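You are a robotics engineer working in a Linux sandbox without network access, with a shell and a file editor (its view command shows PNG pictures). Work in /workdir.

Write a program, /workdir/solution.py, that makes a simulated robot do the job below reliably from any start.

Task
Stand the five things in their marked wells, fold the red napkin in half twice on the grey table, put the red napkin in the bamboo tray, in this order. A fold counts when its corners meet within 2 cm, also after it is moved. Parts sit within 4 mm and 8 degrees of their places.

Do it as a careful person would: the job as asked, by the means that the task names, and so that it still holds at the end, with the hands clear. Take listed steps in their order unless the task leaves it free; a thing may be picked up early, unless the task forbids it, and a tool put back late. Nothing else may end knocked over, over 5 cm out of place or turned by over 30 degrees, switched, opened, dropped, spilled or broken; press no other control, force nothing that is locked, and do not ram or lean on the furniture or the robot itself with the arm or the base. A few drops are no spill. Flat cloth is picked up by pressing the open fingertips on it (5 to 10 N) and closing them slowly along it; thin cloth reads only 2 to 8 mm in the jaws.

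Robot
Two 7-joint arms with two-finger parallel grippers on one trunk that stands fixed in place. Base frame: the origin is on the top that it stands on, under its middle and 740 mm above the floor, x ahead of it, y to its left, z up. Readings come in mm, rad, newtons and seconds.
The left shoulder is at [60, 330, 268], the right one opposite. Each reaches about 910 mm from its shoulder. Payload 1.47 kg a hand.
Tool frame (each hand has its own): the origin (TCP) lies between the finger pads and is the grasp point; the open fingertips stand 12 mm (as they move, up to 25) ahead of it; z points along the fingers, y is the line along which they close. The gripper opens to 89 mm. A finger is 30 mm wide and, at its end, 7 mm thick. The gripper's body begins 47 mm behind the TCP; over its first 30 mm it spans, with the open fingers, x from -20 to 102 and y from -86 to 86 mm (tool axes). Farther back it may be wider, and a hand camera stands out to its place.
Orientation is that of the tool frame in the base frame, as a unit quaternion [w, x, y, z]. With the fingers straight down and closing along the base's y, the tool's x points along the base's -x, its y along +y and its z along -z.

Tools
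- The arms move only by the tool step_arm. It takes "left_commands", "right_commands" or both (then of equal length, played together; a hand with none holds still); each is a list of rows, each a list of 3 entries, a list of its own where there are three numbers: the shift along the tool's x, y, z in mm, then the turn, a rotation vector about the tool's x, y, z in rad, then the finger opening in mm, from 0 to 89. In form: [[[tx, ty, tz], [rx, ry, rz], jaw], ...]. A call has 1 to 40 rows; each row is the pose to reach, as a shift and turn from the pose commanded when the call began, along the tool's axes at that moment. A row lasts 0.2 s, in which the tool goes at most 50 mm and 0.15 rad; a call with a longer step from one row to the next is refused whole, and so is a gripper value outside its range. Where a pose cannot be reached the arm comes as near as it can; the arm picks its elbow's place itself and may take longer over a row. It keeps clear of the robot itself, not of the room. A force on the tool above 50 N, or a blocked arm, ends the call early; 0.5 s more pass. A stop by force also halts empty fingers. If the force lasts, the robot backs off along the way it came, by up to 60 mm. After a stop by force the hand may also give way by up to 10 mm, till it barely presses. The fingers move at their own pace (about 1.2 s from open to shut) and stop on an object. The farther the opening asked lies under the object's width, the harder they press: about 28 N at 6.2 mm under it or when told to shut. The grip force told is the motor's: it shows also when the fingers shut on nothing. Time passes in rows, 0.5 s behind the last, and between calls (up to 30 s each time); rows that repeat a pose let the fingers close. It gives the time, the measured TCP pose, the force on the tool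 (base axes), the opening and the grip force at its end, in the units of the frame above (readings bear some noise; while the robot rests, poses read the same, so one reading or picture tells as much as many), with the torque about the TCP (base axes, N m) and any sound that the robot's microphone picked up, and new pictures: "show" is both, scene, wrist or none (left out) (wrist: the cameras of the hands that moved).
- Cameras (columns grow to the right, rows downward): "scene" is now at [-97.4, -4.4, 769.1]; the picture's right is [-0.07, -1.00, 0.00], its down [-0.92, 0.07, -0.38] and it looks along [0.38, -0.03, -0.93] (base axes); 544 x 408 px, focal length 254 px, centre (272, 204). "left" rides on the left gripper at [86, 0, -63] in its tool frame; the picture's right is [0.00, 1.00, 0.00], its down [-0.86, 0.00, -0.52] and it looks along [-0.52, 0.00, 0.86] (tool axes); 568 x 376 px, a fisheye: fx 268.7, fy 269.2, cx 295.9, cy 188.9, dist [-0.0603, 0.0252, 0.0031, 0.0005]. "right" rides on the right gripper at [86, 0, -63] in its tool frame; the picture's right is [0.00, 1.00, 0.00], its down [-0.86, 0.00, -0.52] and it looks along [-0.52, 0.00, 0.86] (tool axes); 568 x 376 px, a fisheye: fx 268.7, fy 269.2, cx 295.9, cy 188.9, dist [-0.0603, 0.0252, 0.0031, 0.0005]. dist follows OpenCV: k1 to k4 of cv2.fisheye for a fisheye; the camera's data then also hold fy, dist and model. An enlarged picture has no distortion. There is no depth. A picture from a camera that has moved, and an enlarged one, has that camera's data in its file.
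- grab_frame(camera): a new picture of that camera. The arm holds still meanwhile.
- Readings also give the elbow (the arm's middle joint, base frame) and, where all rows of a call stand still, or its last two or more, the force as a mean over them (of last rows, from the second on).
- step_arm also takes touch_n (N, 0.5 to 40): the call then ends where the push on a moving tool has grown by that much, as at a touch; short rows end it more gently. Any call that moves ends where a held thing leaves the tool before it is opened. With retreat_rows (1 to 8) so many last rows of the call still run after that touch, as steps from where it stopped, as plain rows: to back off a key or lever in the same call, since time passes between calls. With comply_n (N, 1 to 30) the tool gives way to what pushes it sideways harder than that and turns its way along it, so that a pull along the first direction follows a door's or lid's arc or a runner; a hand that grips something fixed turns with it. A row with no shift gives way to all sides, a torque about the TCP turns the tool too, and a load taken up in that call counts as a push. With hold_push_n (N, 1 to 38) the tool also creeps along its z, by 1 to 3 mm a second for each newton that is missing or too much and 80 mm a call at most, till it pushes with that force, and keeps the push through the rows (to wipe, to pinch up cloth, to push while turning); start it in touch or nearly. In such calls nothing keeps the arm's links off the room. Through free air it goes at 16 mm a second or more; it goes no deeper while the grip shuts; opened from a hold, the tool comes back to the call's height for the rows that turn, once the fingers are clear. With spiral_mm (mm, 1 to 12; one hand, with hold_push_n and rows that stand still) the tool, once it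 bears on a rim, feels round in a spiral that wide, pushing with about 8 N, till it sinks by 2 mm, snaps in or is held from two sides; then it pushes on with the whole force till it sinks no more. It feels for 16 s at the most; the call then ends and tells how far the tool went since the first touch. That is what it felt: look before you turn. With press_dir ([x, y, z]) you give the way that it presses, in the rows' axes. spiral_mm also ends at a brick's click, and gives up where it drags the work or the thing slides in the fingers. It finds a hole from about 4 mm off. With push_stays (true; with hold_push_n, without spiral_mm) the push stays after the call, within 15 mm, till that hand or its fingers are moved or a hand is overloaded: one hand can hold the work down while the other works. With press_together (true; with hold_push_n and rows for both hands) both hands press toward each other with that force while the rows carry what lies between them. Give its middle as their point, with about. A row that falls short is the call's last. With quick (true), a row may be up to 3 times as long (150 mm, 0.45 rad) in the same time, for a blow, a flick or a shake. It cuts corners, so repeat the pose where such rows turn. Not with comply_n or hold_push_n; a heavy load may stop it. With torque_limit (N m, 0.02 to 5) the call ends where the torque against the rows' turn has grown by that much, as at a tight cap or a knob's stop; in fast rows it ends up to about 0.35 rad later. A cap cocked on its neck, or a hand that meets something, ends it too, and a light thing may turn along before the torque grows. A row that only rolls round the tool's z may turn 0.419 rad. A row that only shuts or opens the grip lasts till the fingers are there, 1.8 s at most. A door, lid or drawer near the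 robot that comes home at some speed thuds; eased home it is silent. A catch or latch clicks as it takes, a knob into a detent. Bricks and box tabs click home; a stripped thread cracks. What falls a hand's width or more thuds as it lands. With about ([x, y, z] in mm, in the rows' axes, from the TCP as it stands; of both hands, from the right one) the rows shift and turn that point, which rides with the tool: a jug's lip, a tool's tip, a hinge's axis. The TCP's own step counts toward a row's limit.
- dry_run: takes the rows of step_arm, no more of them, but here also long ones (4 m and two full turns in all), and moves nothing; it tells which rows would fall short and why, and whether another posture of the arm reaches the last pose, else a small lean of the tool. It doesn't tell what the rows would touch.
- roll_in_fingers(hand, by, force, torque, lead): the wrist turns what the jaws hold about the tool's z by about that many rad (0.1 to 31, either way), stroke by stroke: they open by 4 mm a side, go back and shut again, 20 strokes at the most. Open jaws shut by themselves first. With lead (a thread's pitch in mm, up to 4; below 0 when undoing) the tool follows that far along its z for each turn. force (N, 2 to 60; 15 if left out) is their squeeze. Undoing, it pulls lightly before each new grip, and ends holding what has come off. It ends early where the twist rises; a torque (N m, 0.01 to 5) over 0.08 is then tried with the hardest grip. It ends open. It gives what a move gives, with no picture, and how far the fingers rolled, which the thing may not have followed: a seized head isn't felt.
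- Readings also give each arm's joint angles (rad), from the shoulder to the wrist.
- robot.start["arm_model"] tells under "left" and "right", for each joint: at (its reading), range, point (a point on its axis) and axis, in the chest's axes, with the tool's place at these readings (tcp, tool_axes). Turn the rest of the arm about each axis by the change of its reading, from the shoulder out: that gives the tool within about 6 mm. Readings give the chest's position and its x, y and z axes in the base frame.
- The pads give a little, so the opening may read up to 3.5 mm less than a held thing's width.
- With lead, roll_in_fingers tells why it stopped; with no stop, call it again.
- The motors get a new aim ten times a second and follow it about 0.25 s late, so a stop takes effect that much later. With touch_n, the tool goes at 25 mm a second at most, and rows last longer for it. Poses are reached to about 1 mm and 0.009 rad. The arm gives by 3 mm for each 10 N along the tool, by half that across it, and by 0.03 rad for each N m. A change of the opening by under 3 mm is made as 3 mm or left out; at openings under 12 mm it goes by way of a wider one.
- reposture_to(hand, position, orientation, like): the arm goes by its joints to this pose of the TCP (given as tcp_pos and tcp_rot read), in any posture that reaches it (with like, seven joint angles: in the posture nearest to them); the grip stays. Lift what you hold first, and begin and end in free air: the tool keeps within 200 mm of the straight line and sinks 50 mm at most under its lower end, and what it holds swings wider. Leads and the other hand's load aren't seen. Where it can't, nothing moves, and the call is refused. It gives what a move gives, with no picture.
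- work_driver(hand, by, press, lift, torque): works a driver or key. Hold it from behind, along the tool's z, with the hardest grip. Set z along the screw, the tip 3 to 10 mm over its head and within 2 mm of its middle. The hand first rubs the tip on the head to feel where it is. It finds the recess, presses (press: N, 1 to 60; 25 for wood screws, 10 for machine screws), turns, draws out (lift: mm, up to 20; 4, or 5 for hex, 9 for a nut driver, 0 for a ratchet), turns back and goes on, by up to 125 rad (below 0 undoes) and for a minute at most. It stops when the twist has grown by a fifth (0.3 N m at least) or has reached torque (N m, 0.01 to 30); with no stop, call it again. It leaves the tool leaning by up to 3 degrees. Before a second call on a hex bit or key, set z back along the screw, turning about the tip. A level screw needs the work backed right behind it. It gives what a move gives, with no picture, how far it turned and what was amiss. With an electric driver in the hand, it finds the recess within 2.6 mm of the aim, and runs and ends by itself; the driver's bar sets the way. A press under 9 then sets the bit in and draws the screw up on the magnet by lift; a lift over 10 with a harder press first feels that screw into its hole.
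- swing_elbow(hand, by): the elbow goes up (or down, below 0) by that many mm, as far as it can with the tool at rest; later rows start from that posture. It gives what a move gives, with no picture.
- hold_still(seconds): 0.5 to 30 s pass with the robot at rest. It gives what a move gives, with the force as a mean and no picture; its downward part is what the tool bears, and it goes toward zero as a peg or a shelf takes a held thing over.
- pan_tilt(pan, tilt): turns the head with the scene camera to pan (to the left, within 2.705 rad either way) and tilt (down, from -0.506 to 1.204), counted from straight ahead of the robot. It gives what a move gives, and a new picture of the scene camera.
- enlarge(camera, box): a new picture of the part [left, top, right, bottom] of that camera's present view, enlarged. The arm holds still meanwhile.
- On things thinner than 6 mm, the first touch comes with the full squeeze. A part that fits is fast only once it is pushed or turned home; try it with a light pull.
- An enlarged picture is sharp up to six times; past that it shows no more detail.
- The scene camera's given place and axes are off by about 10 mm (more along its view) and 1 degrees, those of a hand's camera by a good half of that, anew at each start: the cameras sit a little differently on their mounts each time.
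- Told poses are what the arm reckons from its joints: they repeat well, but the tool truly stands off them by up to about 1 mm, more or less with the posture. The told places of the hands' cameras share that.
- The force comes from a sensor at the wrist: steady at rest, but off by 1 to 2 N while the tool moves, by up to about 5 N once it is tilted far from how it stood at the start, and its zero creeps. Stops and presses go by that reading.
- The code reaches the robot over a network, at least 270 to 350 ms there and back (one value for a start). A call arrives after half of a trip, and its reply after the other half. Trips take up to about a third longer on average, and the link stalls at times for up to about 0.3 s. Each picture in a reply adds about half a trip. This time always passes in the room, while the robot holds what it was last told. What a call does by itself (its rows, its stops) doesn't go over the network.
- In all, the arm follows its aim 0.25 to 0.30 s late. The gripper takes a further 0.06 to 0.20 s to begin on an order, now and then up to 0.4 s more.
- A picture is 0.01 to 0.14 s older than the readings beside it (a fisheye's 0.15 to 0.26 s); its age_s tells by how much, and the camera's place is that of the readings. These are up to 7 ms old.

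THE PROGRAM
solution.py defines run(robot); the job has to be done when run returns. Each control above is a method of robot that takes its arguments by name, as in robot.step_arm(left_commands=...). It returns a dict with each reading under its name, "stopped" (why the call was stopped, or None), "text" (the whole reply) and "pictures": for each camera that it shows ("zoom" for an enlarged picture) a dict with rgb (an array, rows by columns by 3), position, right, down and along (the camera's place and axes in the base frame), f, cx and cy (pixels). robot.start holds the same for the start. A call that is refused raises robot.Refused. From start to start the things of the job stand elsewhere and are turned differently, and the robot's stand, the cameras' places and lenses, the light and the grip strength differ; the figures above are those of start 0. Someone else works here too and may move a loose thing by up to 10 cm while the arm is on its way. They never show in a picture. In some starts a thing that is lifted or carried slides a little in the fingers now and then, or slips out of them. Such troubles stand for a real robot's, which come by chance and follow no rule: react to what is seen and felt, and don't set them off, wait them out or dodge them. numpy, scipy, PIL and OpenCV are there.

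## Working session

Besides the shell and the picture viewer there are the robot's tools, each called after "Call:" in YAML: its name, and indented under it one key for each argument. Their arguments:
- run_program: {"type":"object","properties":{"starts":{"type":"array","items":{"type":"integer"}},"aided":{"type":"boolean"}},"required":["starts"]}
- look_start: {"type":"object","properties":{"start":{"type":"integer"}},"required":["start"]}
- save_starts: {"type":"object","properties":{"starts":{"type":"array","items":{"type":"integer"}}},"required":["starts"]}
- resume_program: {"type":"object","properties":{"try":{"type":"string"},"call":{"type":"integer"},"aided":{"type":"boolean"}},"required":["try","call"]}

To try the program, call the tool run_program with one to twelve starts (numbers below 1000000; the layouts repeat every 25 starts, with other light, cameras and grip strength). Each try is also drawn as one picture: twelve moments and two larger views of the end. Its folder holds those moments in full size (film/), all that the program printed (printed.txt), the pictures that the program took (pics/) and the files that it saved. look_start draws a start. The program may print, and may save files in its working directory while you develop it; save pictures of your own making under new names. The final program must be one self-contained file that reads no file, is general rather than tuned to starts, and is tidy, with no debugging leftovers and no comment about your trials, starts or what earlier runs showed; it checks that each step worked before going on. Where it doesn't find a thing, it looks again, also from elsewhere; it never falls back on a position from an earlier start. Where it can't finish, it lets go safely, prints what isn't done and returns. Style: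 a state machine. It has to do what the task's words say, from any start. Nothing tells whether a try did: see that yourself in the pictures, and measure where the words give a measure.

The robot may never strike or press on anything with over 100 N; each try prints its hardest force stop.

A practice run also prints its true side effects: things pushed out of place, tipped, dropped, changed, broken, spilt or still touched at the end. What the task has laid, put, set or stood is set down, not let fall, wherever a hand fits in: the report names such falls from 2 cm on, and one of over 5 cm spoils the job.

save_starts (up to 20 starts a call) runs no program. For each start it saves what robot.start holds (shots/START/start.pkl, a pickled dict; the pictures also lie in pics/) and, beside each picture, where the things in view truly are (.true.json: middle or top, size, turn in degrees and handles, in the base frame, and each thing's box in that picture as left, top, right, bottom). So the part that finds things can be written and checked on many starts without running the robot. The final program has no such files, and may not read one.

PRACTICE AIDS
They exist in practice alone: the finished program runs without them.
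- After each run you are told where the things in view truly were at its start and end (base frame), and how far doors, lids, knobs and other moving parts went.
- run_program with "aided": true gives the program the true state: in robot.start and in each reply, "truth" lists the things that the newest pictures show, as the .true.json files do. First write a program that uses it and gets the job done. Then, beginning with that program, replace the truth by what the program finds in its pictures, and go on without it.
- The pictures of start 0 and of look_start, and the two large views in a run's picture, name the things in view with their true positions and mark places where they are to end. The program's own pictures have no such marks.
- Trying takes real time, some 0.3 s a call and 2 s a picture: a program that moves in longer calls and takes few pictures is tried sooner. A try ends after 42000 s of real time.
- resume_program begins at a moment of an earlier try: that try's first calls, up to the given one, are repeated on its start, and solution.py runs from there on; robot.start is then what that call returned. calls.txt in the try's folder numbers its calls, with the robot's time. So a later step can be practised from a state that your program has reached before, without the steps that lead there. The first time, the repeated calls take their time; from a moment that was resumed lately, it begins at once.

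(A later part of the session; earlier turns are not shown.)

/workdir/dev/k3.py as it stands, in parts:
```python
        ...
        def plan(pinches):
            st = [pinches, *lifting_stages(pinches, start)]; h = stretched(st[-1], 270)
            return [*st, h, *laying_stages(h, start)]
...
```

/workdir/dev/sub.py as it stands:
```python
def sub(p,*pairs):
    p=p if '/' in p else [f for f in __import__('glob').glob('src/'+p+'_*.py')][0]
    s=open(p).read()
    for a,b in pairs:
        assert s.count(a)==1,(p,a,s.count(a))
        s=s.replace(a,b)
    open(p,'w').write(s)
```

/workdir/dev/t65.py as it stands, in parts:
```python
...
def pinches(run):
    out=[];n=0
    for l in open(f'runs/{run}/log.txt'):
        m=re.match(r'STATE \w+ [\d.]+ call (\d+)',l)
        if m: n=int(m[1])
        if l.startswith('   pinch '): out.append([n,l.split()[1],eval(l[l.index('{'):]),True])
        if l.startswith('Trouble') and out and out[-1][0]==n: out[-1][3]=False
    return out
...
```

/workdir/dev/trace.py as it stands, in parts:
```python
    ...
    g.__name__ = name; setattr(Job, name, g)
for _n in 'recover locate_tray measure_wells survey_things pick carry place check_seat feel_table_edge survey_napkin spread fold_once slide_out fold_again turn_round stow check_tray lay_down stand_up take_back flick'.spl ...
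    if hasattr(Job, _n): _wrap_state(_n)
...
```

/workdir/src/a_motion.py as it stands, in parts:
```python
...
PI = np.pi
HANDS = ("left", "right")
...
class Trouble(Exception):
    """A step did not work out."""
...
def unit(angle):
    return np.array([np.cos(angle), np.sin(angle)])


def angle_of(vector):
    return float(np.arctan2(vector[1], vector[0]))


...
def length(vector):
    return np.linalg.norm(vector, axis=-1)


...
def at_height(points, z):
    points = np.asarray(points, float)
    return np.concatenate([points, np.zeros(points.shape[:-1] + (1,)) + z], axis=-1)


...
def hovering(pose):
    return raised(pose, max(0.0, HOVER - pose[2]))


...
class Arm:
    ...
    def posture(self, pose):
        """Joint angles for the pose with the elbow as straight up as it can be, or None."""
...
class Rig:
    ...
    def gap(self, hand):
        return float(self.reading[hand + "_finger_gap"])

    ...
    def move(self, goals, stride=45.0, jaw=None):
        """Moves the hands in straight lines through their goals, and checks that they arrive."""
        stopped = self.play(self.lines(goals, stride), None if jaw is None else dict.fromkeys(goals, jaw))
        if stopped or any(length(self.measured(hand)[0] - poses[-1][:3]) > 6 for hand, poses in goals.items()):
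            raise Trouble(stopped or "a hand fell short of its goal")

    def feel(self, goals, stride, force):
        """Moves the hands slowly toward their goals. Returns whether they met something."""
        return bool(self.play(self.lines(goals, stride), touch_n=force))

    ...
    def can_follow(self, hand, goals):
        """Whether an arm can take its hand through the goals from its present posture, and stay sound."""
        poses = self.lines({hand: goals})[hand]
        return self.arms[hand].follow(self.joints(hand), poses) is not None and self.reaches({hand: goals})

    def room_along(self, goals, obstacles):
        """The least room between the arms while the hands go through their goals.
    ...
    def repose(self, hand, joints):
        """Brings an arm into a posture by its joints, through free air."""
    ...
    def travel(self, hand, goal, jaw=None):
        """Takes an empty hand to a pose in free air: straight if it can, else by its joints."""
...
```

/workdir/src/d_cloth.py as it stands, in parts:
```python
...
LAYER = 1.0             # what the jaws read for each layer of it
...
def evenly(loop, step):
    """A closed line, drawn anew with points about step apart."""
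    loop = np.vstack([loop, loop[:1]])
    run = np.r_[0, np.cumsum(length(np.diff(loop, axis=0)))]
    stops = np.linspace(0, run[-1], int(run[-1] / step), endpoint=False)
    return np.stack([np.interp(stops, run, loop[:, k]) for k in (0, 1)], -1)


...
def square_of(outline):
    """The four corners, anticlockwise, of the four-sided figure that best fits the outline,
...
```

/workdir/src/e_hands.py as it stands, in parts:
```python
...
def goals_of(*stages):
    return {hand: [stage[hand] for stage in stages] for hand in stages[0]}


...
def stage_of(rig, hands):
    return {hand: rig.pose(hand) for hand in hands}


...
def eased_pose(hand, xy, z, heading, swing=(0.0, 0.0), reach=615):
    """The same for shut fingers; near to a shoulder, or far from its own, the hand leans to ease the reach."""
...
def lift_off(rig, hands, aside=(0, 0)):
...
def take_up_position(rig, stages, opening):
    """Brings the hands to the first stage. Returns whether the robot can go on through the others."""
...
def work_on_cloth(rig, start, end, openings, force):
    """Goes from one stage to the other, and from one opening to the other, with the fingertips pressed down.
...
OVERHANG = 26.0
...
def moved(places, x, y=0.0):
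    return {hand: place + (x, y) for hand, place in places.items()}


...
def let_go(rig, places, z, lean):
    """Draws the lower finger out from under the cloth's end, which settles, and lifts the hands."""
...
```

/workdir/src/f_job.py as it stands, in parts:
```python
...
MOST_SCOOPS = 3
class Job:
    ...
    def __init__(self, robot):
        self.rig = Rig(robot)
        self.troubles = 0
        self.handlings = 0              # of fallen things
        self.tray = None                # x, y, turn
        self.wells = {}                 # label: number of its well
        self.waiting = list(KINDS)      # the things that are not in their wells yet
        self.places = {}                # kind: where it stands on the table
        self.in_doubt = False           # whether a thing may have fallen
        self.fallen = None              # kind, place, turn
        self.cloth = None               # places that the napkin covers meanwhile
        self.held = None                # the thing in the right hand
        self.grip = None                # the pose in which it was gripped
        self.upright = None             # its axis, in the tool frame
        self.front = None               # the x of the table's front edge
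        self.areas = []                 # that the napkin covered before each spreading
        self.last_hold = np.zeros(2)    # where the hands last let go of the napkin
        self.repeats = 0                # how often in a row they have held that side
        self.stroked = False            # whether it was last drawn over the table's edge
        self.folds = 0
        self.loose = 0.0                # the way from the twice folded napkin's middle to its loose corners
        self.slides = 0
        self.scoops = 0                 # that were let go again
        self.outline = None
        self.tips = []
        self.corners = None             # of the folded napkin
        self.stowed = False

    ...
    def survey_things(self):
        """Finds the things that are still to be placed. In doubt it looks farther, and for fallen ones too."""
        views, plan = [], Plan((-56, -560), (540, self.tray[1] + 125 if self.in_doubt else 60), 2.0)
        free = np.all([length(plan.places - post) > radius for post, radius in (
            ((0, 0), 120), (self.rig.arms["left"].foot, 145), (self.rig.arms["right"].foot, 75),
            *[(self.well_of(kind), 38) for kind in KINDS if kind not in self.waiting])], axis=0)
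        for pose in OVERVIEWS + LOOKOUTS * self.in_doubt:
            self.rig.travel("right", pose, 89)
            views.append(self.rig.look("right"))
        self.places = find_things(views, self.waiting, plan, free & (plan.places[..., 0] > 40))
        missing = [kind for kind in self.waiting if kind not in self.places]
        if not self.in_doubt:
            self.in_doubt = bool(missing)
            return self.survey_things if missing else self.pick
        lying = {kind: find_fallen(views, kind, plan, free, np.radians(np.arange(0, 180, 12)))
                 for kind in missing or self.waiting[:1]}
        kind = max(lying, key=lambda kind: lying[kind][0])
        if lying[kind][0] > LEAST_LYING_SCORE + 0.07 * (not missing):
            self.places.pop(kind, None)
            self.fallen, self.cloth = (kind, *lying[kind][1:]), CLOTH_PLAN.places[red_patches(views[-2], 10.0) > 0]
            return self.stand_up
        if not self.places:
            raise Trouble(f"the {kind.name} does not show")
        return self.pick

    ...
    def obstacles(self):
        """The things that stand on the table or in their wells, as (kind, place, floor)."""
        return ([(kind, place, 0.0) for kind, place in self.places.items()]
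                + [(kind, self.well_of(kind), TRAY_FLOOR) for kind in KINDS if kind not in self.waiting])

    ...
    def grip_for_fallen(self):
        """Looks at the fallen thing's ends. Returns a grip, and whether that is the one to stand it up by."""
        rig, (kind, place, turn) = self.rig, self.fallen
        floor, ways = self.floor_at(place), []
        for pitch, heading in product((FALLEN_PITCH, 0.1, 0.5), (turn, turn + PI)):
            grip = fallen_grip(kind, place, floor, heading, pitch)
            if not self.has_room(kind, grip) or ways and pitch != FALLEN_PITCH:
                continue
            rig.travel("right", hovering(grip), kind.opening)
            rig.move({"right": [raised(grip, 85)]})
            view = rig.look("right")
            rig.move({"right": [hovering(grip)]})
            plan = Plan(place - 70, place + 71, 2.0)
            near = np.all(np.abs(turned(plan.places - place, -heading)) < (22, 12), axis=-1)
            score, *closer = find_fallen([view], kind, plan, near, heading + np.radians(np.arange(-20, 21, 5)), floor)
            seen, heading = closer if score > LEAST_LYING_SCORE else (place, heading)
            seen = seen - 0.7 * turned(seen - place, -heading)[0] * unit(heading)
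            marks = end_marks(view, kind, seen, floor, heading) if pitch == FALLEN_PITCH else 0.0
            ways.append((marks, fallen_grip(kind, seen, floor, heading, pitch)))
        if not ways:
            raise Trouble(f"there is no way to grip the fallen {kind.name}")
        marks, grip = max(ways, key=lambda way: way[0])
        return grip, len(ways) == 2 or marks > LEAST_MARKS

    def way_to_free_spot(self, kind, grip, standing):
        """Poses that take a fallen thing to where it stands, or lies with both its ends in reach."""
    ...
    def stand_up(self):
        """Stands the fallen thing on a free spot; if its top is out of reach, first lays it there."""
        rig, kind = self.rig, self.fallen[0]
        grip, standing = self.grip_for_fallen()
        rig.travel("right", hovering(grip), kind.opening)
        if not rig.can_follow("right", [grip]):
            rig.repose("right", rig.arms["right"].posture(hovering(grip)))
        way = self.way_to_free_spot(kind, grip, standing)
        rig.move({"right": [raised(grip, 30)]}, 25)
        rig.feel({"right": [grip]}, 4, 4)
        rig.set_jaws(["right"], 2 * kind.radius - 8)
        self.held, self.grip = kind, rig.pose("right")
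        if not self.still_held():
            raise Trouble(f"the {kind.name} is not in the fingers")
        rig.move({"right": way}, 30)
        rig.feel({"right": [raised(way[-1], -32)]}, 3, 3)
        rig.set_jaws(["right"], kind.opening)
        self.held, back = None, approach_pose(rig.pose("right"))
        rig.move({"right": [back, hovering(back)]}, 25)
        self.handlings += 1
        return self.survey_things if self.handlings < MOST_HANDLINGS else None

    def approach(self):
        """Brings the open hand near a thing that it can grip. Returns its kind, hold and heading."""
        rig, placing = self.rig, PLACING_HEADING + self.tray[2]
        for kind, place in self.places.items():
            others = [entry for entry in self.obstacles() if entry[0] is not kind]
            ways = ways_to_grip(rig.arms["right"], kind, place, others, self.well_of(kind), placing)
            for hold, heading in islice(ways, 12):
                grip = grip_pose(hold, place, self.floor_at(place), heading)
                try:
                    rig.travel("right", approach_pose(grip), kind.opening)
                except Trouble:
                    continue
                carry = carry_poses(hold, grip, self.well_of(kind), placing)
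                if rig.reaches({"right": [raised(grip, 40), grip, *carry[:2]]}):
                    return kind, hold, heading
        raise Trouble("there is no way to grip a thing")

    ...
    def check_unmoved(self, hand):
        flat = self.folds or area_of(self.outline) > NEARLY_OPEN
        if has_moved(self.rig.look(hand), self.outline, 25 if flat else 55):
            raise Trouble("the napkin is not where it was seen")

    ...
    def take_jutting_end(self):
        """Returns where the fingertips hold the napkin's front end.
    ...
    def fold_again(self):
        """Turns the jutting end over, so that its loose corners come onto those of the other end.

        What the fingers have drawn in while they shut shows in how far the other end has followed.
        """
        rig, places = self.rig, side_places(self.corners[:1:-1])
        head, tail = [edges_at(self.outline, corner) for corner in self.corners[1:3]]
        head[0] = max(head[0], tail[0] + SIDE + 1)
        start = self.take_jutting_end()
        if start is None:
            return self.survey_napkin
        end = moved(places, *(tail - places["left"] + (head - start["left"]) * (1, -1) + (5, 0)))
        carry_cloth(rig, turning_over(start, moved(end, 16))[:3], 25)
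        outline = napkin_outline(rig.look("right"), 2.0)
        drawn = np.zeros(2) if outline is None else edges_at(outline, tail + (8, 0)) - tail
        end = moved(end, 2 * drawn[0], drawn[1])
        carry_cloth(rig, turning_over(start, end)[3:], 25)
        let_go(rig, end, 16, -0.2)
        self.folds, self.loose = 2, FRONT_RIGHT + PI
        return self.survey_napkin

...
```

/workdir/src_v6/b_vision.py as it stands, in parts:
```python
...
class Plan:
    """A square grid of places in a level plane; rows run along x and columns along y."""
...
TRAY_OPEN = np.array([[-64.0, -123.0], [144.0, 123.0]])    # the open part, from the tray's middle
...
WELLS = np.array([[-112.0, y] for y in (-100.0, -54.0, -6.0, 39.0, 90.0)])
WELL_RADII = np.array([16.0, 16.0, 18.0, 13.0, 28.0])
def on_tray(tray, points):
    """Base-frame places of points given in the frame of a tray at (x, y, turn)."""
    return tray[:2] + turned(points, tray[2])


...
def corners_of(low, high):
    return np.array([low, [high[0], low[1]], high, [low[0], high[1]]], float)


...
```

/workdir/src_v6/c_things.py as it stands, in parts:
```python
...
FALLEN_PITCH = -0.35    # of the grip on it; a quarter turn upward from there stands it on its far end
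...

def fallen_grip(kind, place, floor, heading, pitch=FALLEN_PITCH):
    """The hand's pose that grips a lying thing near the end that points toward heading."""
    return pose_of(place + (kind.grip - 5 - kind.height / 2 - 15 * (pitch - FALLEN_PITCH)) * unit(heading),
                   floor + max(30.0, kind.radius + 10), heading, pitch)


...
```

View /workdir/pics/a.png

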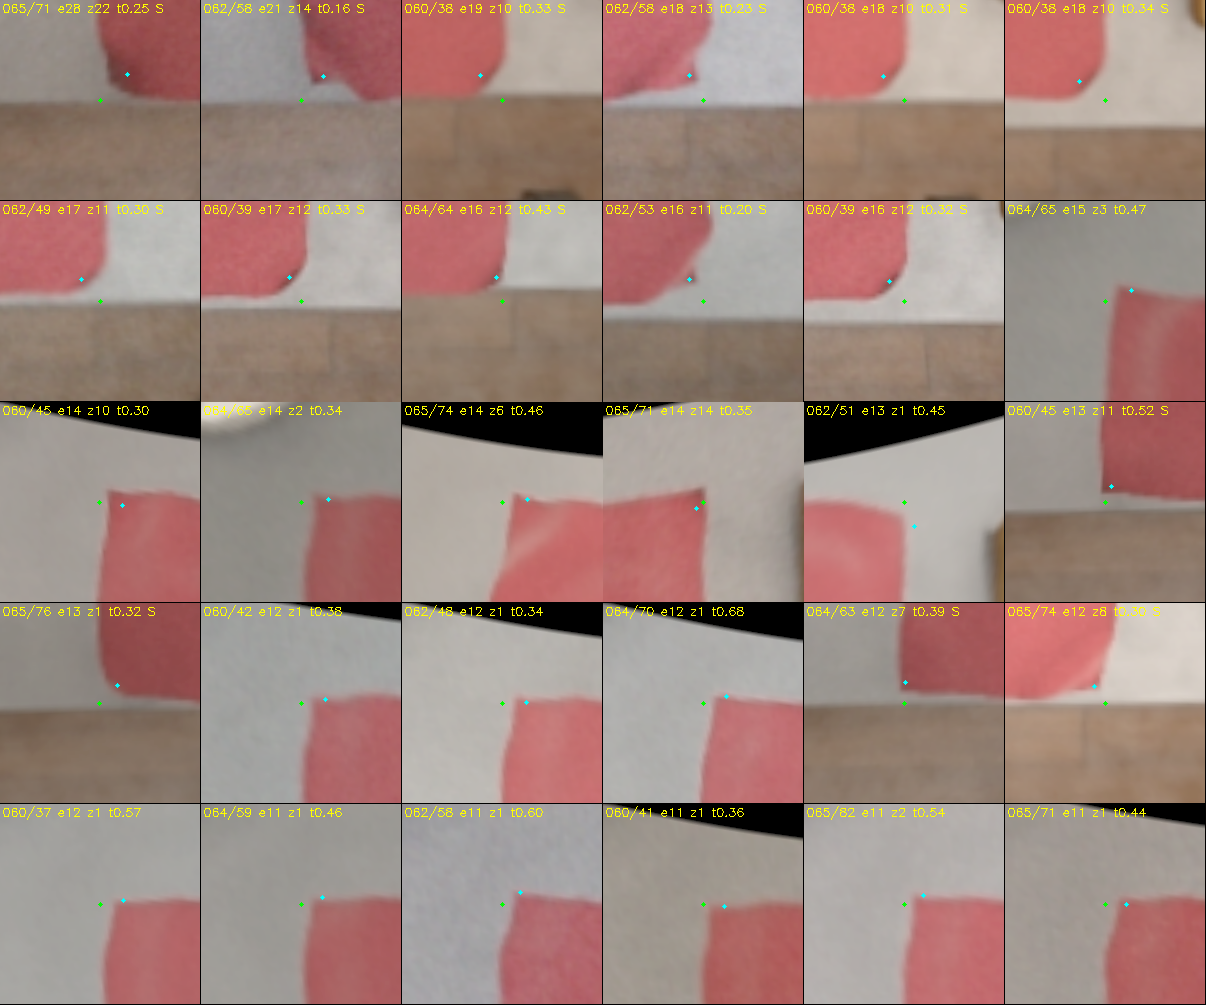

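```bash
cd /workdir && for r in 064_start59 064_start61 064_start65 062_start49; do echo == $r; grep -E "^STATE (spread|fold|slide|stow|turn|recover)|square|Trouble|Not done|done|CAP|TRUE" runs/$r/log.txt | cut -c1-150 | awk '/STATE/{printf "%s %s |", $2,$3; next} /square/{sub(/.*sides/,"sides"); print; next} /TRUE/{printf " %s", $0; next} {print}' | cut -c1-220; done; cat src/b_vision.py | sed -n 100,228p
```

```text
== 064_start59
    TRUE [[245, -89, 5], [171, -16, 19], [210, 87, 1], [431, -29, 1]] 0.36 top 54.0 max 261.0sides [217. 132. 270. 219.] stray 32.0 area 0.36 front 500.5
spread 304.1 |    TRUE [[331, -280, 2], [225, -141, 16], [276, 82, 1], [304, -105, 1]] 0.38 top 33.0 max 366.0sides [227. 283. 329. 174.] stray 44.5 area 0.37 front 500.5
spread 410.9 |    TRUE [[468, 61, 1], [468, -267, 2], [173, -272, 1], [202, -53, 1]] 0.82 top 26.0 max 445.0sides [299. 280. 301. 343.] stray 33.5 area 0.83 front 500.5
spread 471.6 |    TRUE [[204, 85, 1], [475, 89, 1], [474, -239, 1], [186, -184, 1]] 0.91 top 24.0 max 422.0sides [319. 336. 336. 305.] stray 31.1 area 0.95 front 500.5
spread 531.9 |    TRUE [[136, -235, 6], [142, 91, 2], [477, 88, 1], [426, -209, 1]] 0.97 top 10.0 max 470.0sides [334. 332. 330. 337.] stray 25.3 area 1.0 front 500.5
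spread 593.0 |    TRUE [[164, -236, 1], [160, 91, 1], [490, 99, 1], [495, -234, 1]] 0.98 top 6.0 max 467.0sides [332. 332. 335. 332.] stray 5.2 area 1.0 front 500.5
fold_once 649.2 |    TRUE [[474, 52, 1], [142, 66, 1], [135, 68, 1], [449, 50, 1]] 0.51 top 18.0 max 339.0sides [342. 168. 334. 162.] stray 19.0 area 0.5 front 500.5
    TRUE [[474, 52, 1], [142, 66, 1], [135, 68, 1], [449, 50, 1]] 0.51 top 18.0 max 339.0sides [342. 170. 335. 162.] stray 18.8 area 0.51 front 500.5
spread 736.4 |    TRUE [[517, -239, -11], [195, -237, 1], [199, 97, 1], [453, 32, 9]] 0.92 top 15.0 max 463.0sides [309. 335. 328. 325.] stray 28.4 area 0.95 front 500.5
spread 797.1 |    TRUE [[481, -238, 3], [153, -217, 2], [168, 114, 1], [499, 92, 1]] 0.99 top 5.0 max 471.0sides [337. 332. 332. 336.] stray 5.1 area 1.01 front 500.5
fold_once 855.4 |    TRUE [[473, 65, 3], [468, 64, 1], [132, 51, 1], [157, 53, 1]] 0.5 top 18.0 max 341.0sides [342. 164. 334. 167.] stray 19.1 area 0.51 front 500.5
    TRUE [[473, 65, 3], [468, 64, 1], [132, 51, 1], [157, 53, 1]] 0.5 top 18.0 max 341.0sides [343. 164. 335. 167.] stray 18.8 area 0.51 front 500.5
spread 931.8 |    TRUE [[478, 103, 4], [466, -224, 3], [194, -196, 1], [228, 57, 1]] 0.82 top 26.0 max 412.0sides [330. 316. 326. 258.] stray 15.5 area 0.84 front 500.5
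spread 989.7 |    TRUE [[142, 89, 2], [474, 91, 1], [479, -241, 1], [176, -204, 4]] 0.96 top 12.0 max 472.0sides [334. 324. 332. 338.] stray 19.2 area 1.0 front 500.5
spread 1052.7 |    TRUE [[144, -195, 1], [195, 82, 1], [468, 94, 1], [431, -217, 1]] 0.86 top 28.0 max 434.0sides [317. 307. 343. 298.] stray 25.2 area 0.9 front 500.5
spread 1115.0 |    TRUE [[457, -222, 1], [200, -226, 11], [196, 95, 1], [421, 50, 6]] 0.83 top 42.0 max 411.0sides [264. 342. 299. 323.] stray 18.4 area 0.84 front 500.5
spread 1175.5 |Not done: the napkin is not folded twice; the napkin is not in the tray.
== 064_start61
Trouble: stopped in row 6 (right hand): the held thing left the tool; the commanded pose is now the measured one
recover 157.4 |    TRUE [[250, -168, 1], [146, -79, 30], [213, 8, 1], [392, -174, 4]] 0.33 top 55.0 max 265.0sides [238. 122. 215. 236.] stray 44.0 area 0.35 front 499.6
spread 535.5 |    TRUE [[484, -242, 1], [179, -277, 2], [163, 53, 1], [496, 45, 4]] 0.88 top 34.0 max 452.0sides [329. 279. 325. 326.] stray 23.8 area 0.89 front 499.6
spread 598.7 |    TRUE [[498, -283, 1], [168, -276, 2], [166, 55, 1], [498, 52, 4]] 0.99 top 5.0 max 474.0sides [336. 333. 334. 335.] stray 4.2 area 1.01 front 499.6
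fold_once 664.3 |    TRUE [[520, 20, -49], [518, 20, -43], [226, 82, 8], [237, 68, 7]] 0.34 top 54.0 max 306.0sides [ 80. 324. 193. 305.] stray 22.9 area 0.32 front 499.6
    TRUE [[520, 20, -49], [518, 20, -43], [226, 82, 8], [237, 68, 7]] 0.34 top 54.0 max 306.0sides [ 72. 373. 191. 255.] stray 24.2 area 0.32 front 499.6
spread 758.0 |    TRUE [[356, -148, 1], [316, -238, 1], [271, 2, 1], [282, 39, 1]] 0.31 top 36.0 max 279.0sides [ 70. 378. 155. 303.] stray 48.9 area 0.31 front 499.6
spread 821.6 |    TRUE [[270, -167, 18], [288, 37, 6], [278, -201, 2], [323, -260, 1]] 0.38 top 39.0 max 299.0sides [272. 160. 158. 332.] stray 50.8 area 0.38 front 499.6
spread 883.4 |    TRUE [[423, -101, 18], [167, 5, 10], [340, -222, 10], [488, -46, 1]] 0.53 top 24.0 max 325.0sides [324. 332. 279. 102.] stray 19.4 area 0.54 front 499.6
spread 946.2 |    TRUE [[344, -79, 3], [154, -280, 1], [468, -309, 4], [425, 10, 1]] 0.7 top 29.0 max 397.0sides [307. 317. 340. 187.] stray 13.7 area 0.72 front 499.6
spread 1006.6 |    TRUE [[137, -280, 1], [459, -272, 18], [474, 43, 1], [143, 47, 1]] 0.97 top 23.0 max 467.0sides [331. 324. 335. 337.] stray 12.2 area 1.0 front 499.6
spread 1078.4 |    TRUE [[168, -277, 1], [496, -262, 7], [495, 62, 1], [179, 39, 1]] 0.97 top 18.0 max 471.0sides [338. 332. 329. 333.] stray 11.9 area 1.0 front 499.6
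spread 1146.2 |    TRUE [[168, 50, 2], [191, -270, 1], [498, -287, 1], [496, 45, 1]] 0.99 top 12.0 max 472.0sides [337. 333. 331. 336.] stray 13.8 area 1.01 front 499.6
spread 1211.9 |    TRUE [[159, -279, 2], [483, -261, 1], [490, 54, 1], [177, 36, 1]] 0.97 top 16.0 max 470.0sides [331. 336. 332. 332.] stray 14.9 area 1.0 front 499.6
spread 1281.4 |    TRUE [[168, 47, 4], [228, -210, 1], [490, -259, 1], [496, 37, 1]] 0.85 top 20.0 max 444.0sides [293. 307. 318. 336.] stray 9.2 area 0.88 front 499.6
spread 1348.4 |Not done: the napkin is not folded twice; the napkin is not in the tray.
== 064_start65
    TRUE [[247, -151, 1], [180, -69, 16], [289, 33, 1], [349, -169, 1]] 0.31 top 59.0 max 211.0sides [233. 205. 160. 187.] stray 38.0 area 0.33 front 500.4
spread 302.4 |    TRUE [[483, -280, 1], [190, -259, 1], [260, 47, 1], [458, -18, 1]] 0.79 top 20.0 max 396.0sides [310. 301. 335. 257.] stray 13.5 area 0.81 front 500.4
spread 370.3 |    TRUE [[451, 24, 2], [458, -309, 1], [178, -308, 1], [196, -43, 1]] 0.84 top 30.0 max 430.0sides [331. 261. 319. 342.] stray 20.7 area 0.87 front 500.4
spread 435.6 |    TRUE [[140, 42, 2], [476, 40, 2], [486, -273, 1], [198, -234, 1]] 0.92 top 21.0 max 468.0sides [342. 339. 294. 325.] stray 13.8 area 0.95 front 500.4
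spread 498.2 |    TRUE [[154, -278, 2], [155, 51, 2], [481, 56, 1], [485, -274, 1]] 0.97 top 7.0 max 467.0sides [328. 337. 336. 332.] stray 6.3 area 1.01 front 500.4
fold_once 564.3 |    TRUE [[480, 26, 1], [146, 14, 1], [145, 17, 1], [476, 27, 1]] 0.48 top 28.0 max 335.0sides [341. 161. 316. 168.] stray 13.4 area 0.49 front 500.4
    TRUE [[480, 26, 1], [146, 14, 1], [145, 17, 1], [476, 27, 1]] 0.48 top 28.0 max 335.0sides [342. 162. 317. 168.] stray 13.7 area 0.49 front 500.4
spread 650.8 |    TRUE [[483, -15, 1], [487, -282, 1], [159, -282, 1], [158, 49, 1]] 0.91 top 19.0 max 467.0sides [331. 335. 333. 294.] stray 8.3 area 0.94 front 500.4
spread 717.2 |    TRUE [[491, -270, 1], [156, -258, 3], [158, 65, 1], [487, 66, 1]] 0.98 top 8.0 max 472.0sides [326. 331. 335. 338.] stray 7.3 area 1.0 front 500.4
fold_once 782.7 |    TRUE [[507, 150, -100], [499, 153, -85], [280, 134, 14], [293, 144, 12]] 0.25 top 35.0 max 255.0sides [167. 272.  71. 218.] stray 27.9 area 0.24 front 500.4
    TRUE [[507, 150, -100], [499, 153, -85], [280, 134, 14], [293, 144, 12]] 0.25 top 35.0 max 255.0sides [173. 269.  54. 229.] stray inf area 0.24 front 500.4
spread 858.3 |    TRUE [[288, -241, 1], [284, -283, 2], [232, 24, 1], [289, -1, 1]] 0.31 top 45.0 max 311.0sides [125. 315.  93. 328.] stray 22.9 area 0.31 front 500.4
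spread 906.0 |    TRUE [[267, 42, 18], [279, 34, 18], [263, -96, 9], [303, -173, 1]] 0.29 top 39.0 max 219.0sides [ 99. 282. 142. 277.] stray 20.3 area 0.3 front 500.4
spread 968.1 |    TRUE [[171, -43, 9], [155, -24, 2], [401, -111, 1], [462, -55, 1]] 0.36 top 36.0 max 309.0sides [382. 127. 293. 143.] stray 32.8 area 0.36 front 500.4
spread 1031.2 |    TRUE [[446, -157, 1], [204, -290, 2], [309, -29, 1], [290, 60, 2]] 0.65 top 35.0 max 360.0sides [147. 362. 320. 306.] stray 31.4 area 0.67 front 500.4
spread 1098.5 |    TRUE [[474, 51, 1], [459, -246, 3], [149, -229, 1], [226, -2, 14]] 0.84 top 29.0 max 429.0sides [315. 308. 336. 283.] stray 26.6 area 0.86 front 500.4
spread 1156.4 |Not done: the napkin is not folded twice; the napkin is not in the tray.
== 062_start49
    TRUE [[207, -115, 1], [141, -62, 20], [229, 50, 1], [355, -157, 1]] 0.36 top 52.0 max 242.0sides [100. 263. 258. 254.] stray 57.2 area 0.38 front 500.4
spread 302.9 |    TRUE [[509, -202, 1], [199, -233, 1], [195, 96, 1], [415, 48, 1]] 0.8 top 31.0 max 433.0sides [249. 329. 303. 338.] stray 14.7 area 0.82 front 500.4
spread 366.0 |    TRUE [[476, -256, 1], [150, -225, 1], [164, 101, 1], [486, 69, 11]] 0.98 top 11.0 max 474.0sides [331. 328. 335. 334.] stray 11.0 area 1.0 front 500.4
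spread 425.9 |    TRUE [[489, 110, 1], [490, -224, 1], [160, -222, 1], [180, 102, 1]] 0.98 top 9.0 max 467.0sides [331. 335. 337. 334.] stray 15.8 area 1.01 front 500.4
spread 493.5 |    TRUE [[142, 90, 1], [475, 91, 1], [478, -241, 1], [153, -221, 3]] 0.98 top 11.0 max 472.0sides [336. 334. 334. 332.] stray 16.1 area 1.01 front 500.4
spread 552.4 |    TRUE [[168, 53, 1], [484, 99, 1], [490, -237, 1], [167, -203, 2]] 0.94 top 18.0 max 438.0sides [325. 305. 331. 343.] stray 13.7 area 0.96 front 500.4
spread 619.8 |    TRUE [[144, -212, 16], [163, 100, 1], [497, 68, 1], [444, -256, 10]] 0.94 top 19.0 max 454.0sides [329. 304. 339. 340.] stray 10.9 area 0.97 front 500.4
spread 689.3 |    TRUE [[468, -254, 11], [150, -224, 2], [166, 101, 1], [491, 63, 10]] 0.97 top 14.0 max 466.0sides [334. 326. 336. 335.] stray 9.6 area 1.0 front 500.4
fold_once 758.9 |    TRUE [[473, 54, 6], [442, 25, 2], [127, 63, 1], [154, 62, 11]] 0.49 top 21.0 max 346.0sides [350. 172. 329. 151.] stray 13.8 area 0.49 front 500.4
    TRUE [[473, 54, 6], [442, 25, 2], [127, 63, 1], [154, 62, 11]] 0.49 top 21.0 max 346.0sides [350. 172. 330. 151.] stray 12.6 area 0.5 front 500.4
spread 835.0 |    TRUE [[373, 70, 1], [513, 1, 3], [252, -189, 1], [164, 53, 1]] 0.64 top 30.0 max 353.0sides [319. 325. 349. 153.] stray 54.2 area 0.65 front 500.4
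spread 898.3 |    TRUE [[176, 10, 15], [481, 55, 2], [500, -274, 1], [216, -245, 1]] 0.82 top 26.0 max 431.0sides [305. 291. 290. 338.] stray 17.6 area 0.84 front 500.4
spread 968.9 |Not done: the napkin is not folded twice; the napkin is not in the tray.
            return middle, radius, 0.0
        design, edges = np.c_[ways, np.ones(72)][usable], offsets[best][usable]
        weights, change = np.ones(len(edges)), np.zeros(3)
        for scale in (span, span / 2, span / 4, 0.35, 0.35):
            change = np.linalg.solve((design.T * weights) @ design + np.diag([0.05, 0.05, 2.0]),
                                     (design.T * weights) @ edges)
            weights = 1 / (1 + ((edges - design @ change) / scale) ** 2) ** 2
        middle, radius = middle + change[:2], radius + change[2]
        share = np.sum(np.abs(edges - design @ change) < 0.6) / 72
    return middle, radius, share


# ---------------------------------------------------------------- tray

TRAY_SIZE = np.array([300.0, 258.0])
TRAY_RIM = 20.0
TRAY_FLOOR = 5.0
TRAY_OPEN = np.array([[-64.0, -123.0], [144.0, 123.0]])    # the open part, from the tray's middle
WELL_TOP = 21.5
WELLS = np.array([[-112.0, y] for y in (-100.0, -54.0, -6.0, 39.0, 90.0)])
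WELL_RADII = np.array([16.0, 16.0, 18.0, 13.0, 28.0])


def on_tray(tray, points):
    """Base-frame places of points given in the frame of a tray at (x, y, turn)."""
    return tray[:2] + turned(points, tray[2])


def beyond_tray(tray, places):
    """How far places lie outside the tray; below zero they lie within it."""
    return (np.abs(turned(places - tray[:2], -tray[2])) - TRAY_SIZE / 2).max(-1)


def corners_of(low, high):
    return np.array([low, [high[0], low[1]], high, [low[0], high[1]]], float)


def find_tray(view):
    """The tray's rough (x, y, turn): a yellow rectangle of its size with no yellow round it."""
    plan = Plan((-20, -400), (680, 660), 5.0)
    red, green, blue = np.moveaxis(plan.draw(view, blurred(view.rgb, 1.0), TRAY_RIM) + 8, -1, 0)
    tint = np.log(np.sqrt(red * green) / blue)
    table = np.abs(plan.places - (250, 0)).max(-1) < 220
    table &= red / green < 1.25 * np.percentile((red / green)[table], 10)
    least_tint = np.median(tint[table]) + np.where(red > 250, 0.06, 0.22)   # glare washes it out
    yellow = ((tint > least_tint) & (green > 0.62 * red) & (green > 0.6 * np.median(green[table]))).astype(np.float32)
    offsets = Plan((-225, -225), (226, 226), 5.0).places
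    best = (0.0, None)
    for turn in np.radians(np.arange(-24, 25, 3)):
        beyond = beyond_tray(np.array([0, 0, turn]), offsets)
        inner, outer = beyond < 0, (beyond > 0) & (beyond < 30)
        pattern = (inner / inner.sum() - 0.8 * outer / outer.sum()).astype(np.float32)
        score = cv2.filter2D(yellow, -1, pattern, borderType=cv2.BORDER_CONSTANT)
        if score.max() > best[0]:
            best = score.max(), np.r_[plan.places.reshape(-1, 2)[score.argmax()], turn]
    return best[1] if best[0] > 0.5 else None


def find_wells(view, tray, wanted, reach):
    """Middles of the wanted wells, by number, that are seen within reach of where they were."""
    light = blurred(view.rgb[..., :2].mean(-1), 0.8)
    mask = view.open_part()
    middles = on_tray(tray, WELLS)
    margin = reach + 45
    plan = Plan(middles.min(0) - margin, middles.max(0) + margin, 1.0)
    flat = blurred(np.log(plan.draw(view, light, WELL_TOP) + 10), 1.5)
    clear = cv2.erode(plan.draw(view, mask, WELL_TOP), np.ones((9, 9)))
    slopes = np.array(np.gradient(flat)) * clear
    slopes *= 0.03 / np.maximum(np.hypot(*slopes), 0.03)
    offsets = Plan((-32, -32), (33, 33), 1.0).places
    rims = {}
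    for i in wanted:
        band = np.exp(-0.5 * (length(offsets) - WELL_RADII[i]) ** 2)
        outward = offsets / np.maximum(length(offsets), 1)[..., None] * (band / band.sum())[..., None]
        rims[i] = sum(cv2.filter2D(slopes[k].astype(np.float32), -1, outward[..., k]) for k in (0, 1))
    shifts = Plan((-reach, -reach), (reach + 1, reach + 1), 1.0).places
    broad = {i: cv2.dilate(rim, np.ones((7, 7))) + rim for i, rim in rims.items()}
    best = (-np.inf, middles)
    for turn in np.radians(np.arange(-6, 7, 2)):
        row = middles[2] + turned(middles - middles[2], turn)
        score = sum(cv2.remap(broad[i], plan.pixel_of(row[i] + shifts).astype(np.float32), None, 1)
                    for i in wanted) - 0.01 * abs(turn)
        if score.max() > best[0]:
            best = score.max(), row + shifts.reshape(-1, 2)[score.argmax()]
    found = {}
    for i in wanted:
        near = np.where(length(plan.places - best[1][i]) < 7, rims[i], -1)
        guess = plan.places.reshape(-1, 2)[near.argmax()]
        middle, radius, share = trace_circle(view, light, guess, WELL_TOP, WELL_RADII[i], 3.0, True, mask)
        if share > 0.5 and abs(radius / WELL_RADII[i] - 1) < 0.12:
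            found[i] = middle
    return found


def word_slimness(view, tray, well):
    """Length over height of the word that is printed beside a well."""
    cells = Plan((-83, WELLS[well, 1] - 21), (-69, WELLS[well, 1] + 21), 0.4).places
    light = view.sample(view.rgb.mean(-1), at_height(on_tray(tray, cells), WELL_TOP))
    paper = cv2.morphologyEx(blurred(light, 1.0), cv2.MORPH_CLOSE, np.ones((11, 11)))
    ink = 1 - blurred(light, 1.0) / np.maximum(paper, 1)
    across, along = cells[ink > 0.45 * np.percentile(ink, 98)].T
    return np.ptp(np.percentile(along, [3, 97])) / max(np.ptp(np.percentile(across, [8, 92])), 1.0)


def read_labels(view, tray):
    """The well for each label. Three go by their size; PEPPER is a slimmer word than SALT."""
    salt, pepper = sorted((0, 1), key=lambda well: word_slimness(view, tray, well))
    return {"SALT": salt, "PEPPER": pepper, "OIL": 2, "PICKS": 3, "WATER": 4}


def calibrate(sightings, tray, fix, known):
    """Fits the tray's place, and the camera's mount unless it is known, to the wells as seen.

    sightings lists (view, well numbers, pixels). Returns the tray, the camera's fix and
    the largest miss in mm.
    """
    def misses(values):
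        found = []
        for view, numbers, pixels in sightings:
            view.mount(values[3:])
            wells = at_height(on_tray(values[:3], WELLS[numbers]), WELL_TOP)
            found.append((view.project(wells) - pixels) * (view.place[2] - WELL_TOP) / view.focal)
        return np.concatenate(found).ravel()

    guess = np.r_[tray, fix]
    spread = np.r_[100, 100, 0.1, np.array([5, 5, 8, 0.01, 0.01, 0.01]) * (0.02 if known else 1)]
    fit = least_squares(lambda values: np.r_[misses(values) / 0.5, (values - guess) / spread],
                        guess, x_scale=spread)
    return fit.x[:3], fit.x[3:], np.abs(misses(fit.x)).max()
```

```bash
cd /workdir && cp -r src src_v7 && cat dev/sub.py && python3 - <<'E'
import sys; sys.path.insert(0,'dev')
from sub import sub
sub('d',
('''    """The x and the y at which the outline's two edges run close by a corner."""''',
 '''    """The x and the y at which the outline's two edges run close by a corner; its own where one does not show."""'''),
('''    if min(len(part) for part in parts) < 4:
        raise Trouble("the napkin's corner is not where it was seen")
    return np.array([np.median(part) for part in parts])''',
 '''    return np.array([np.median(part) if len(part) > 3 else own for part, own in zip(parts, corner)])'''),
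('''def lies_open(outline, tips, stroked, slack):''',
'''def trust_at(corner, tips):
    return min(tips, key=lambda tip: length(tip.place - corner)).trust if tips else 0.0


def lies_open(outline, tips, stroked, slack):'''),
('''        trust = min(tips, key=lambda tip: length(tip.place - corner)).trust if tips else 0.0
        flaws += [spot - 4] if stroked and corner[0] > corners[:, 0].mean() else [spot, 50 * (0.285 - trust)]''',
'''        front = stroked and corner[0] > corners[:, 0].mean()
        flaws += [spot - 4] if front else [spot, 50 * (0.285 - trust_at(corner, tips))]'''))
sub('e',
('''OVERHANG = 26.0''','''OVERHANG = 25.0'''),
('''# ---- taking it by its faces''','''def ironings(corner, middle):
    """For each way round, stages for the shut right fingers: just clear of the flat cloth, they brush
    a curled corner outward and end over it."""
    outward = angle_of(corner - middle)
    return [[{"right": eased_pose("right", corner - inset * unit(outward), z, outward + side * PI / 2)}
             for inset, z in ((60, 150), (60, 25), (52, 4.5), (13, 4.5))] for side in (1, -1)]


# ---- taking it by its faces'''))
sub('f',
('''        self.stroked = False            # whether it was last drawn over the table's edge
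''','''        self.stroked = False            # whether it was last drawn over the table's edge
        self.ironed = False             # whether its corners have been pressed flat since it was laid out
'''),
('''        rim = evenly(on_tray(self.tray, corners_of(*TRAY_OPEN)), 5.0)
''','''        rim = evenly(on_tray(self.tray, corners_of(*TRAY_OPEN)), 5.0)
'''),
('''    def safe_ways(self, plans):
        """The ways to carry out the plans that keep the hands off the tray and what stands in it."""
        seated = np.c_[at_height(on_tray(self.tray, WELLS), 52), WELL_RADII + 10]
''','''    def seated(self):
        """Balls round the things in their wells."""
        return np.c_[at_height(on_tray(self.tray, WELLS), 52), WELL_RADII + 10]

    def safe_ways(self, plans):
        """The ways to carry out the plans that keep the hands off the tray and what stands in it."""
'''),
('''for pose in plan.pinches.values())], seated)''','''for pose in plan.pinches.values())], self.seated())'''),
('''        return self.fold_once if lies_open(self.outline, self.tips, self.stroked, slack) else self.spread
''','''        if not self.ironed and lies_open(self.outline, self.tips, self.stroked, slack + 6):
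            return self.iron
        return self.fold_once if lies_open(self.outline, self.tips, self.stroked, slack) else self.spread
'''),
('''        self.stroked = plan.strokes
        return self.survey_napkin
''','''        self.stroked, self.ironed = plan.strokes, False
        return self.survey_napkin

    def iron(self):
        """Presses those corners of the open napkin flat that seem to curl up."""
        rig, corners = self.rig, square_of(self.outline)[0]
        for corner in corners:
            ways = [way for way in ironings(corner, corners.mean(0))
                    if trust_at(corner, self.tips) < FLAT and rig.room_along(goals_of(*way), self.seated()) > 0]
            way = next((way for way in ways if take_up_position(rig, way, 0)), None)
            if way:
                self.check_unmoved("right")
                rig.move(goals_of(way[1]), 35)
                rig.feel(goals_of(*way[2:]), 5, 6)
                work_on_cloth(rig, *[stage_of(rig, ["right"])] * 2, (0, 0), 5)
                lift_off(rig, ["right"])
        self.ironed = True
        return self.survey_napkin
'''),
('''FRONT_RIGHT = -PI / 4''','''FLAT = 0.55                     # the trust in a corner that does not curl
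FRONT_RIGHT = -PI / 4'''),
('''        """Where the folded napkin's front side has to lie to be taken by its faces; farther out after a miss."""
        side, x = self.corners[:2], self.front + OVERHANG + 4 * (self.folds - 1) + 5 * min(self.scoops, 2)
''','''        """Where the folded napkin's front side has to lie to be taken by its faces."""
        side, x = self.corners[:2], self.front + OVERHANG
'''),
('''.max() > 5 + self.slides:''','''.max() > 4 + self.slides:'''),
)
E
grep -n "def take_jutting_end" -A24 src/f_job.py
```

```text
def sub(p,*pairs):
    p=p if '/' in p else [f for f in __import__('glob').glob('src/'+p+'_*.py')][0]
    s=open(p).read()
    for a,b in pairs:
        assert s.count(a)==1,(p,a,s.count(a))
        s=s.replace(a,b)
    open(p,'w').write(s)
559:    def take_jutting_end(self):
560-        """Returns where the fingertips hold the napkin's front end.
561-
562-        Where the jaws do not read the thickness of its layers, they let it go again and None is returned.
563-        """
564-        rig = self.rig
565-        places = {hand: np.array([self.front + 5, y]) for hand, (_, y) in side_places(self.corners[:2]).items()}
566-        if not take_up_position(rig, scooping(places), EDGE_OPENING):
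567-            raise Trouble("the hands cannot reach under the napkin")
568-        self.check_unmoved("right")
569-        scoop_up(rig, places)
570-        excess = np.array([rig.gap(hand) for hand in HANDS]) - LAYER * 2 ** self.folds
571-        least = -0.7 * self.folds
572-        if np.all((excess > least) & (excess < 2.2)) or self.scoops >= MOST_SCOOPS and excess.min() > least:
573-            self.scoops = 0
574-            return places
575-        let_go(rig, places, SCOOP_HEIGHT, SCOOP_LEAN)
576-        self.scoops += 1
577-        if self.scoops > MOST_SCOOPS:
578-            raise Trouble("the napkin's layers are not in the fingers")
579-        return None
580-
581-    def fold_again(self):
582-        """Turns the jutting end over, so that its loose corners come onto those of the other end.
583-
```

```bash
cd /workdir && python3 - <<'E'
import sys; sys.path.insert(0,'dev')
from sub import sub
sub('f',
('''    def take_jutting_end(self):
        """Returns where the fingertips hold the napkin's front end.

        Where the jaws do not read the thickness of its layers, they let it go again and None is returned.
        """''','''    def take_jutting_end(self, loose):
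        """Returns where the fingertips hold the napkin's front end; loose is the hand at its loose corners.

        Where a hand misses layers, or that one has them bunched, they let go again and None is returned.
        """'''),
('''        excess = np.array([rig.gap(hand) for hand in HANDS]) - LAYER * 2 ** self.folds
        least = -0.7 * self.folds
        if np.all((excess > least) & (excess < 2.2)) or self.scoops >= MOST_SCOOPS and excess.min() > least:
''','''        excess = {hand: rig.gap(hand) - LAYER * 2 ** self.folds for hand in HANDS}
        if min(excess.values()) > -0.7 * self.folds and (excess[loose] < 2.2 or self.scoops >= MOST_SCOOPS):
'''),
('''        start = self.take_jutting_end()
        if start is None:
            return self.survey_napkin
        end = moved(''','''        start = self.take_jutting_end("left")
        if start is None:
            return self.survey_napkin
        thickness = rig.gap("left")
        end = moved('''),
('''        let_go(rig, end, 16, -0.2)
        self.folds, self.loose = 2, FRONT_RIGHT + PI
''','''        turned_in = (thickness + rig.gap("left")) / 2 > 2.9 * LAYER
        let_go(rig, end, 16, -0.2)
        self.folds, self.loose = 0 if turned_in else 2, FRONT_RIGHT + PI
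'''),
('''        What the fingers have drawn in while they shut shows in how far the other end has followed.
''','''        What the fingers have drawn in while they shut shows in how far the other end has followed.
        A third layer in the left hand is a corner that was turned in: then the napkin is folded anew.
'''),
('''        start = self.take_jutting_end()
''','''        start = self.take_jutting_end("right")
'''),
# fallen things
('''        views, plan = [], Plan((-56''','''        self.fallen = None
        views, plan = [], Plan((-56'''),
('''        for pitch, heading in product((FALLEN_PITCH, 0.1, 0.5), (turn, turn + PI)):''',
 '''        for pitch, heading in product((FALLEN_PITCH, 0.1, 0.5, 0.85), (turn, turn + PI)):'''),
('''        """Stands the fallen thing on a free spot; if its top is out of reach, first lays it there."""
        rig, kind = self.rig, self.fallen[0]
        grip, standing = self.grip_for_fallen()
        rig.travel("right", hovering(grip), kind.opening)
        if not rig.can_follow("right", [grip]):
            rig.repose("right", rig.arms["right"].posture(hovering(grip)))
        way = self.way_to_free_spot(kind, grip, standing)
''','''        """Stands the fallen thing on a free spot; if its top is out of reach, first lays it there.
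        Where there is no room for that, another thing is taken to its well first."""
        rig, kind = self.rig, self.fallen[0]
        try:
            grip, standing = self.grip_for_fallen()
            rig.travel("right", hovering(grip), kind.opening)
            if not rig.can_follow("right", [grip]):
                rig.repose("right", rig.arms["right"].posture(hovering(grip)))
            way = self.way_to_free_spot(kind, grip, standing)
        except Trouble:
            if self.places:
                return self.pick
            raise
'''),
('''            others = [entry for entry in self.obstacles() if entry[0] is not kind]
''','''            others = [entry for entry in self.obstacles() if entry[0] is not kind]
            others += lying_posts(*self.fallen) if self.fallen else []
'''),
)
sub('c',
('''def fallen_grip(''','''def lying_posts(kind, place, turn):
    """Three low standing things, as (kind, place, floor), that take up the room of a lying one."""
    post = replace(kind, height=2 * kind.radius)
    return [(post, place + share * (kind.height / 2 - kind.radius / 2) * unit(turn), 0.0) for share in (-1, 0, 1)]


def fallen_grip('''))
sub('dev/trace.py',('stand_up take_back flick','stand_up iron'))
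E
cat dev/t70.py; sed -n 1,100p src/b_vision.py
```

```text
# offline: room for the halving and the other courses on an ideal napkin
exec(open('dev/lib.py').read())
class Fake:
    start=S0; Refused=RuntimeError
for ty in (320,270,220):
    job=Job(Fake()); job.front=500.6; job.tray=np.array([300.5,ty,0.]); lim=job.free_limit()
    o=evenly(corners_of(np.array([163.,lim-332]),np.array([495.,lim])),2.0); o=o if area_of(o)>0 else o[::-1]
    tips=tips_of(o,(o,o)); seated=np.c_[at_height(on_tray(job.tray,WELLS),52),WELL_RADII+10]
    print('tray',ty,'limit',lim)
    for ends in middle_lines(o,tips)[:4]:
        W=job.safe_ways(halvings(ends,lim)); print('  half',ends.round().tolist(),len(W),[round(job.rig.room_along(goals_of(*w.stages()),seated)) for w in W[:3]])
        if W: print('     end',{h:p.round(2).tolist() for h,p in W[0].laying(W[0].widest)[-1].items()})
    for doubt,f,s in smooth_sides(o,tips):
        print('  side',((f.place+s.place)/2).round(),[(round(p.course.way,1),[round(job.rig.room_along(goals_of(*w.stages()),seated)) for w in job.safe_ways([p])[:2]]) for p in side_spreadings(f,s,job.front,lim)])


# ---------------------------------------------------------------- cameras

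CAMERA_PLACE = np.array([86.0, 0.0, -63.0])
CAMERA_AXES = np.array([[0, 1, 0], [-0.8555, 0, -0.5178], [-0.5178, 0, 0.8555]])
STRAIGHT_DOWN = 0.544   # the pitch at which a hand's camera looks straight down


class View:
    """A picture and its camera. fix is the camera's true shift and turn on its mount."""

    def __init__(self, picture, fix, hand=None):
        self.picture, self.hand = picture, hand
        self.rgb = np.asarray(picture["rgb"], np.float32)
        self.focal = np.array([picture["f"], picture.get("fy", picture["f"])], float)
        self.centre = np.array([picture["cx"], picture["cy"]], float) - 0.5
        self.dist = picture["dist"] if picture.get("model") == "fisheye" else None
        self.mount(fix)

    def mount(self, fix):
        told = np.array([self.picture[name] for name in ("right", "down", "along")], float)
        self.place = np.array(self.picture["position"], float) + fix[:3] @ told
        self.axes = matrix_of(fix[3:]).T @ told

    def project(self, points):
        local = (points - self.place) @ self.axes.T
        flat = local[..., :2] / np.maximum(local[..., 2:], 1.0)
        if self.dist is not None:
            radius = np.maximum(length(flat), 1e-9)
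            slant = np.arctan(radius)
            bent = slant * np.polyval([*self.dist[::-1], 1.0], slant ** 2)
            flat = flat * (bent / radius)[..., None]
        return flat * self.focal + self.centre

    def sample(self, image, points, outside=0):
        """The image's values where a two-dimensional array of points is seen."""
        return cv2.remap(image, self.project(points).astype(np.float32), None, cv2.INTER_LINEAR,
                         borderValue=(outside,) * 4)

    def open_part(self):
        """1 where the picture shows the room, 0 where it shows the hand or lies off the lens."""
        mask = np.ones(self.rgb.shape[:2], np.float32)
        if self.dist is not None:
            rows, columns = np.indices(mask.shape)
            mask[np.hypot(columns - self.centre[0], rows - self.centre[1]) > 1.04 * self.focal[0]] = 0
        if self.hand is not None:
            place, axes, opening = self.hand
            half, tip = opening / 2, finger_length(max(opening, 0.0)) + 2
            boxes = [((-17, 17), (side * (half - 2), side * (half + wide)), ends)
                     for side in (-1, 1) for wide, ends in ((14, (-25, tip)), (38, (-60, tip - 44)))]
            for box in boxes + [((-20, 24), (-90, 90), (-70, -45))]:
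                corners = np.stack(np.meshgrid(*[np.linspace(*ends, 3) for ends in box]), -1)
                pixels = self.project(corners.reshape(-1, 3) @ axes.T + place)
                cv2.fillConvexPoly(mask, cv2.convexHull(np.clip(pixels, -9e3, 9e3).astype(np.int32)), 0)
        return mask


class Plan:
    """A square grid of places in a level plane; rows run along x and columns along y."""

    def __init__(self, low, high, cell):
        self.low, self.cell = np.array(low, float), cell
        lines = [np.arange(a, b, cell) for a, b in zip(low, high)]
        self.places = np.stack(np.meshgrid(*lines, indexing="ij"), -1)

    def draw(self, view, image, z, outside=0):
        return view.sample(image, at_height(self.places, z), outside)

    def place_of(self, pixels):
        """Places of (column, row) pairs."""
        return self.low + np.asarray(pixels, float)[..., ::-1] * self.cell

    def pixel_of(self, places):
        return ((np.asarray(places, float) - self.low) / self.cell)[..., ::-1]


def blurred(image, sigma):
    return cv2.GaussianBlur(image, (0, 0), sigma)


def trace_circle(view, image, middle, z, radius, reach, rising=False, mask=None):
    """Follows a level circle's edge, looking reach to either side of where it is expected.

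    Returns its middle, its radius and the share of its round that was seen as an edge.
    rising asks for an image that grows brighter outward.
    """
    ways, middle = ring(72), np.array(middle, float)
    mask = view.open_part() if mask is None else mask
    share = 0.0
    for span in (reach, max(reach / 2.5, 1.2), 1.2):
        offsets = np.linspace(-span, span, 41)
        points = at_height(middle + ways[:, None] * (radius + offsets)[:, None], z)
        slope = np.gradient(view.sample(image, points).reshape(72, 41, -1), offsets, axis=1)
        slope = slope.mean(-1) if rising else length(slope)
        slope[:, [0, -1]] = 0
        best = slope.argmax(1)
        usable = (view.sample(mask, points).min(1) > 0.99) & (slope.max(1) > 1.5) & (best > 1) & (best < 39)
        if usable.sum() < 12:
            return middle, radius, 0.0
```

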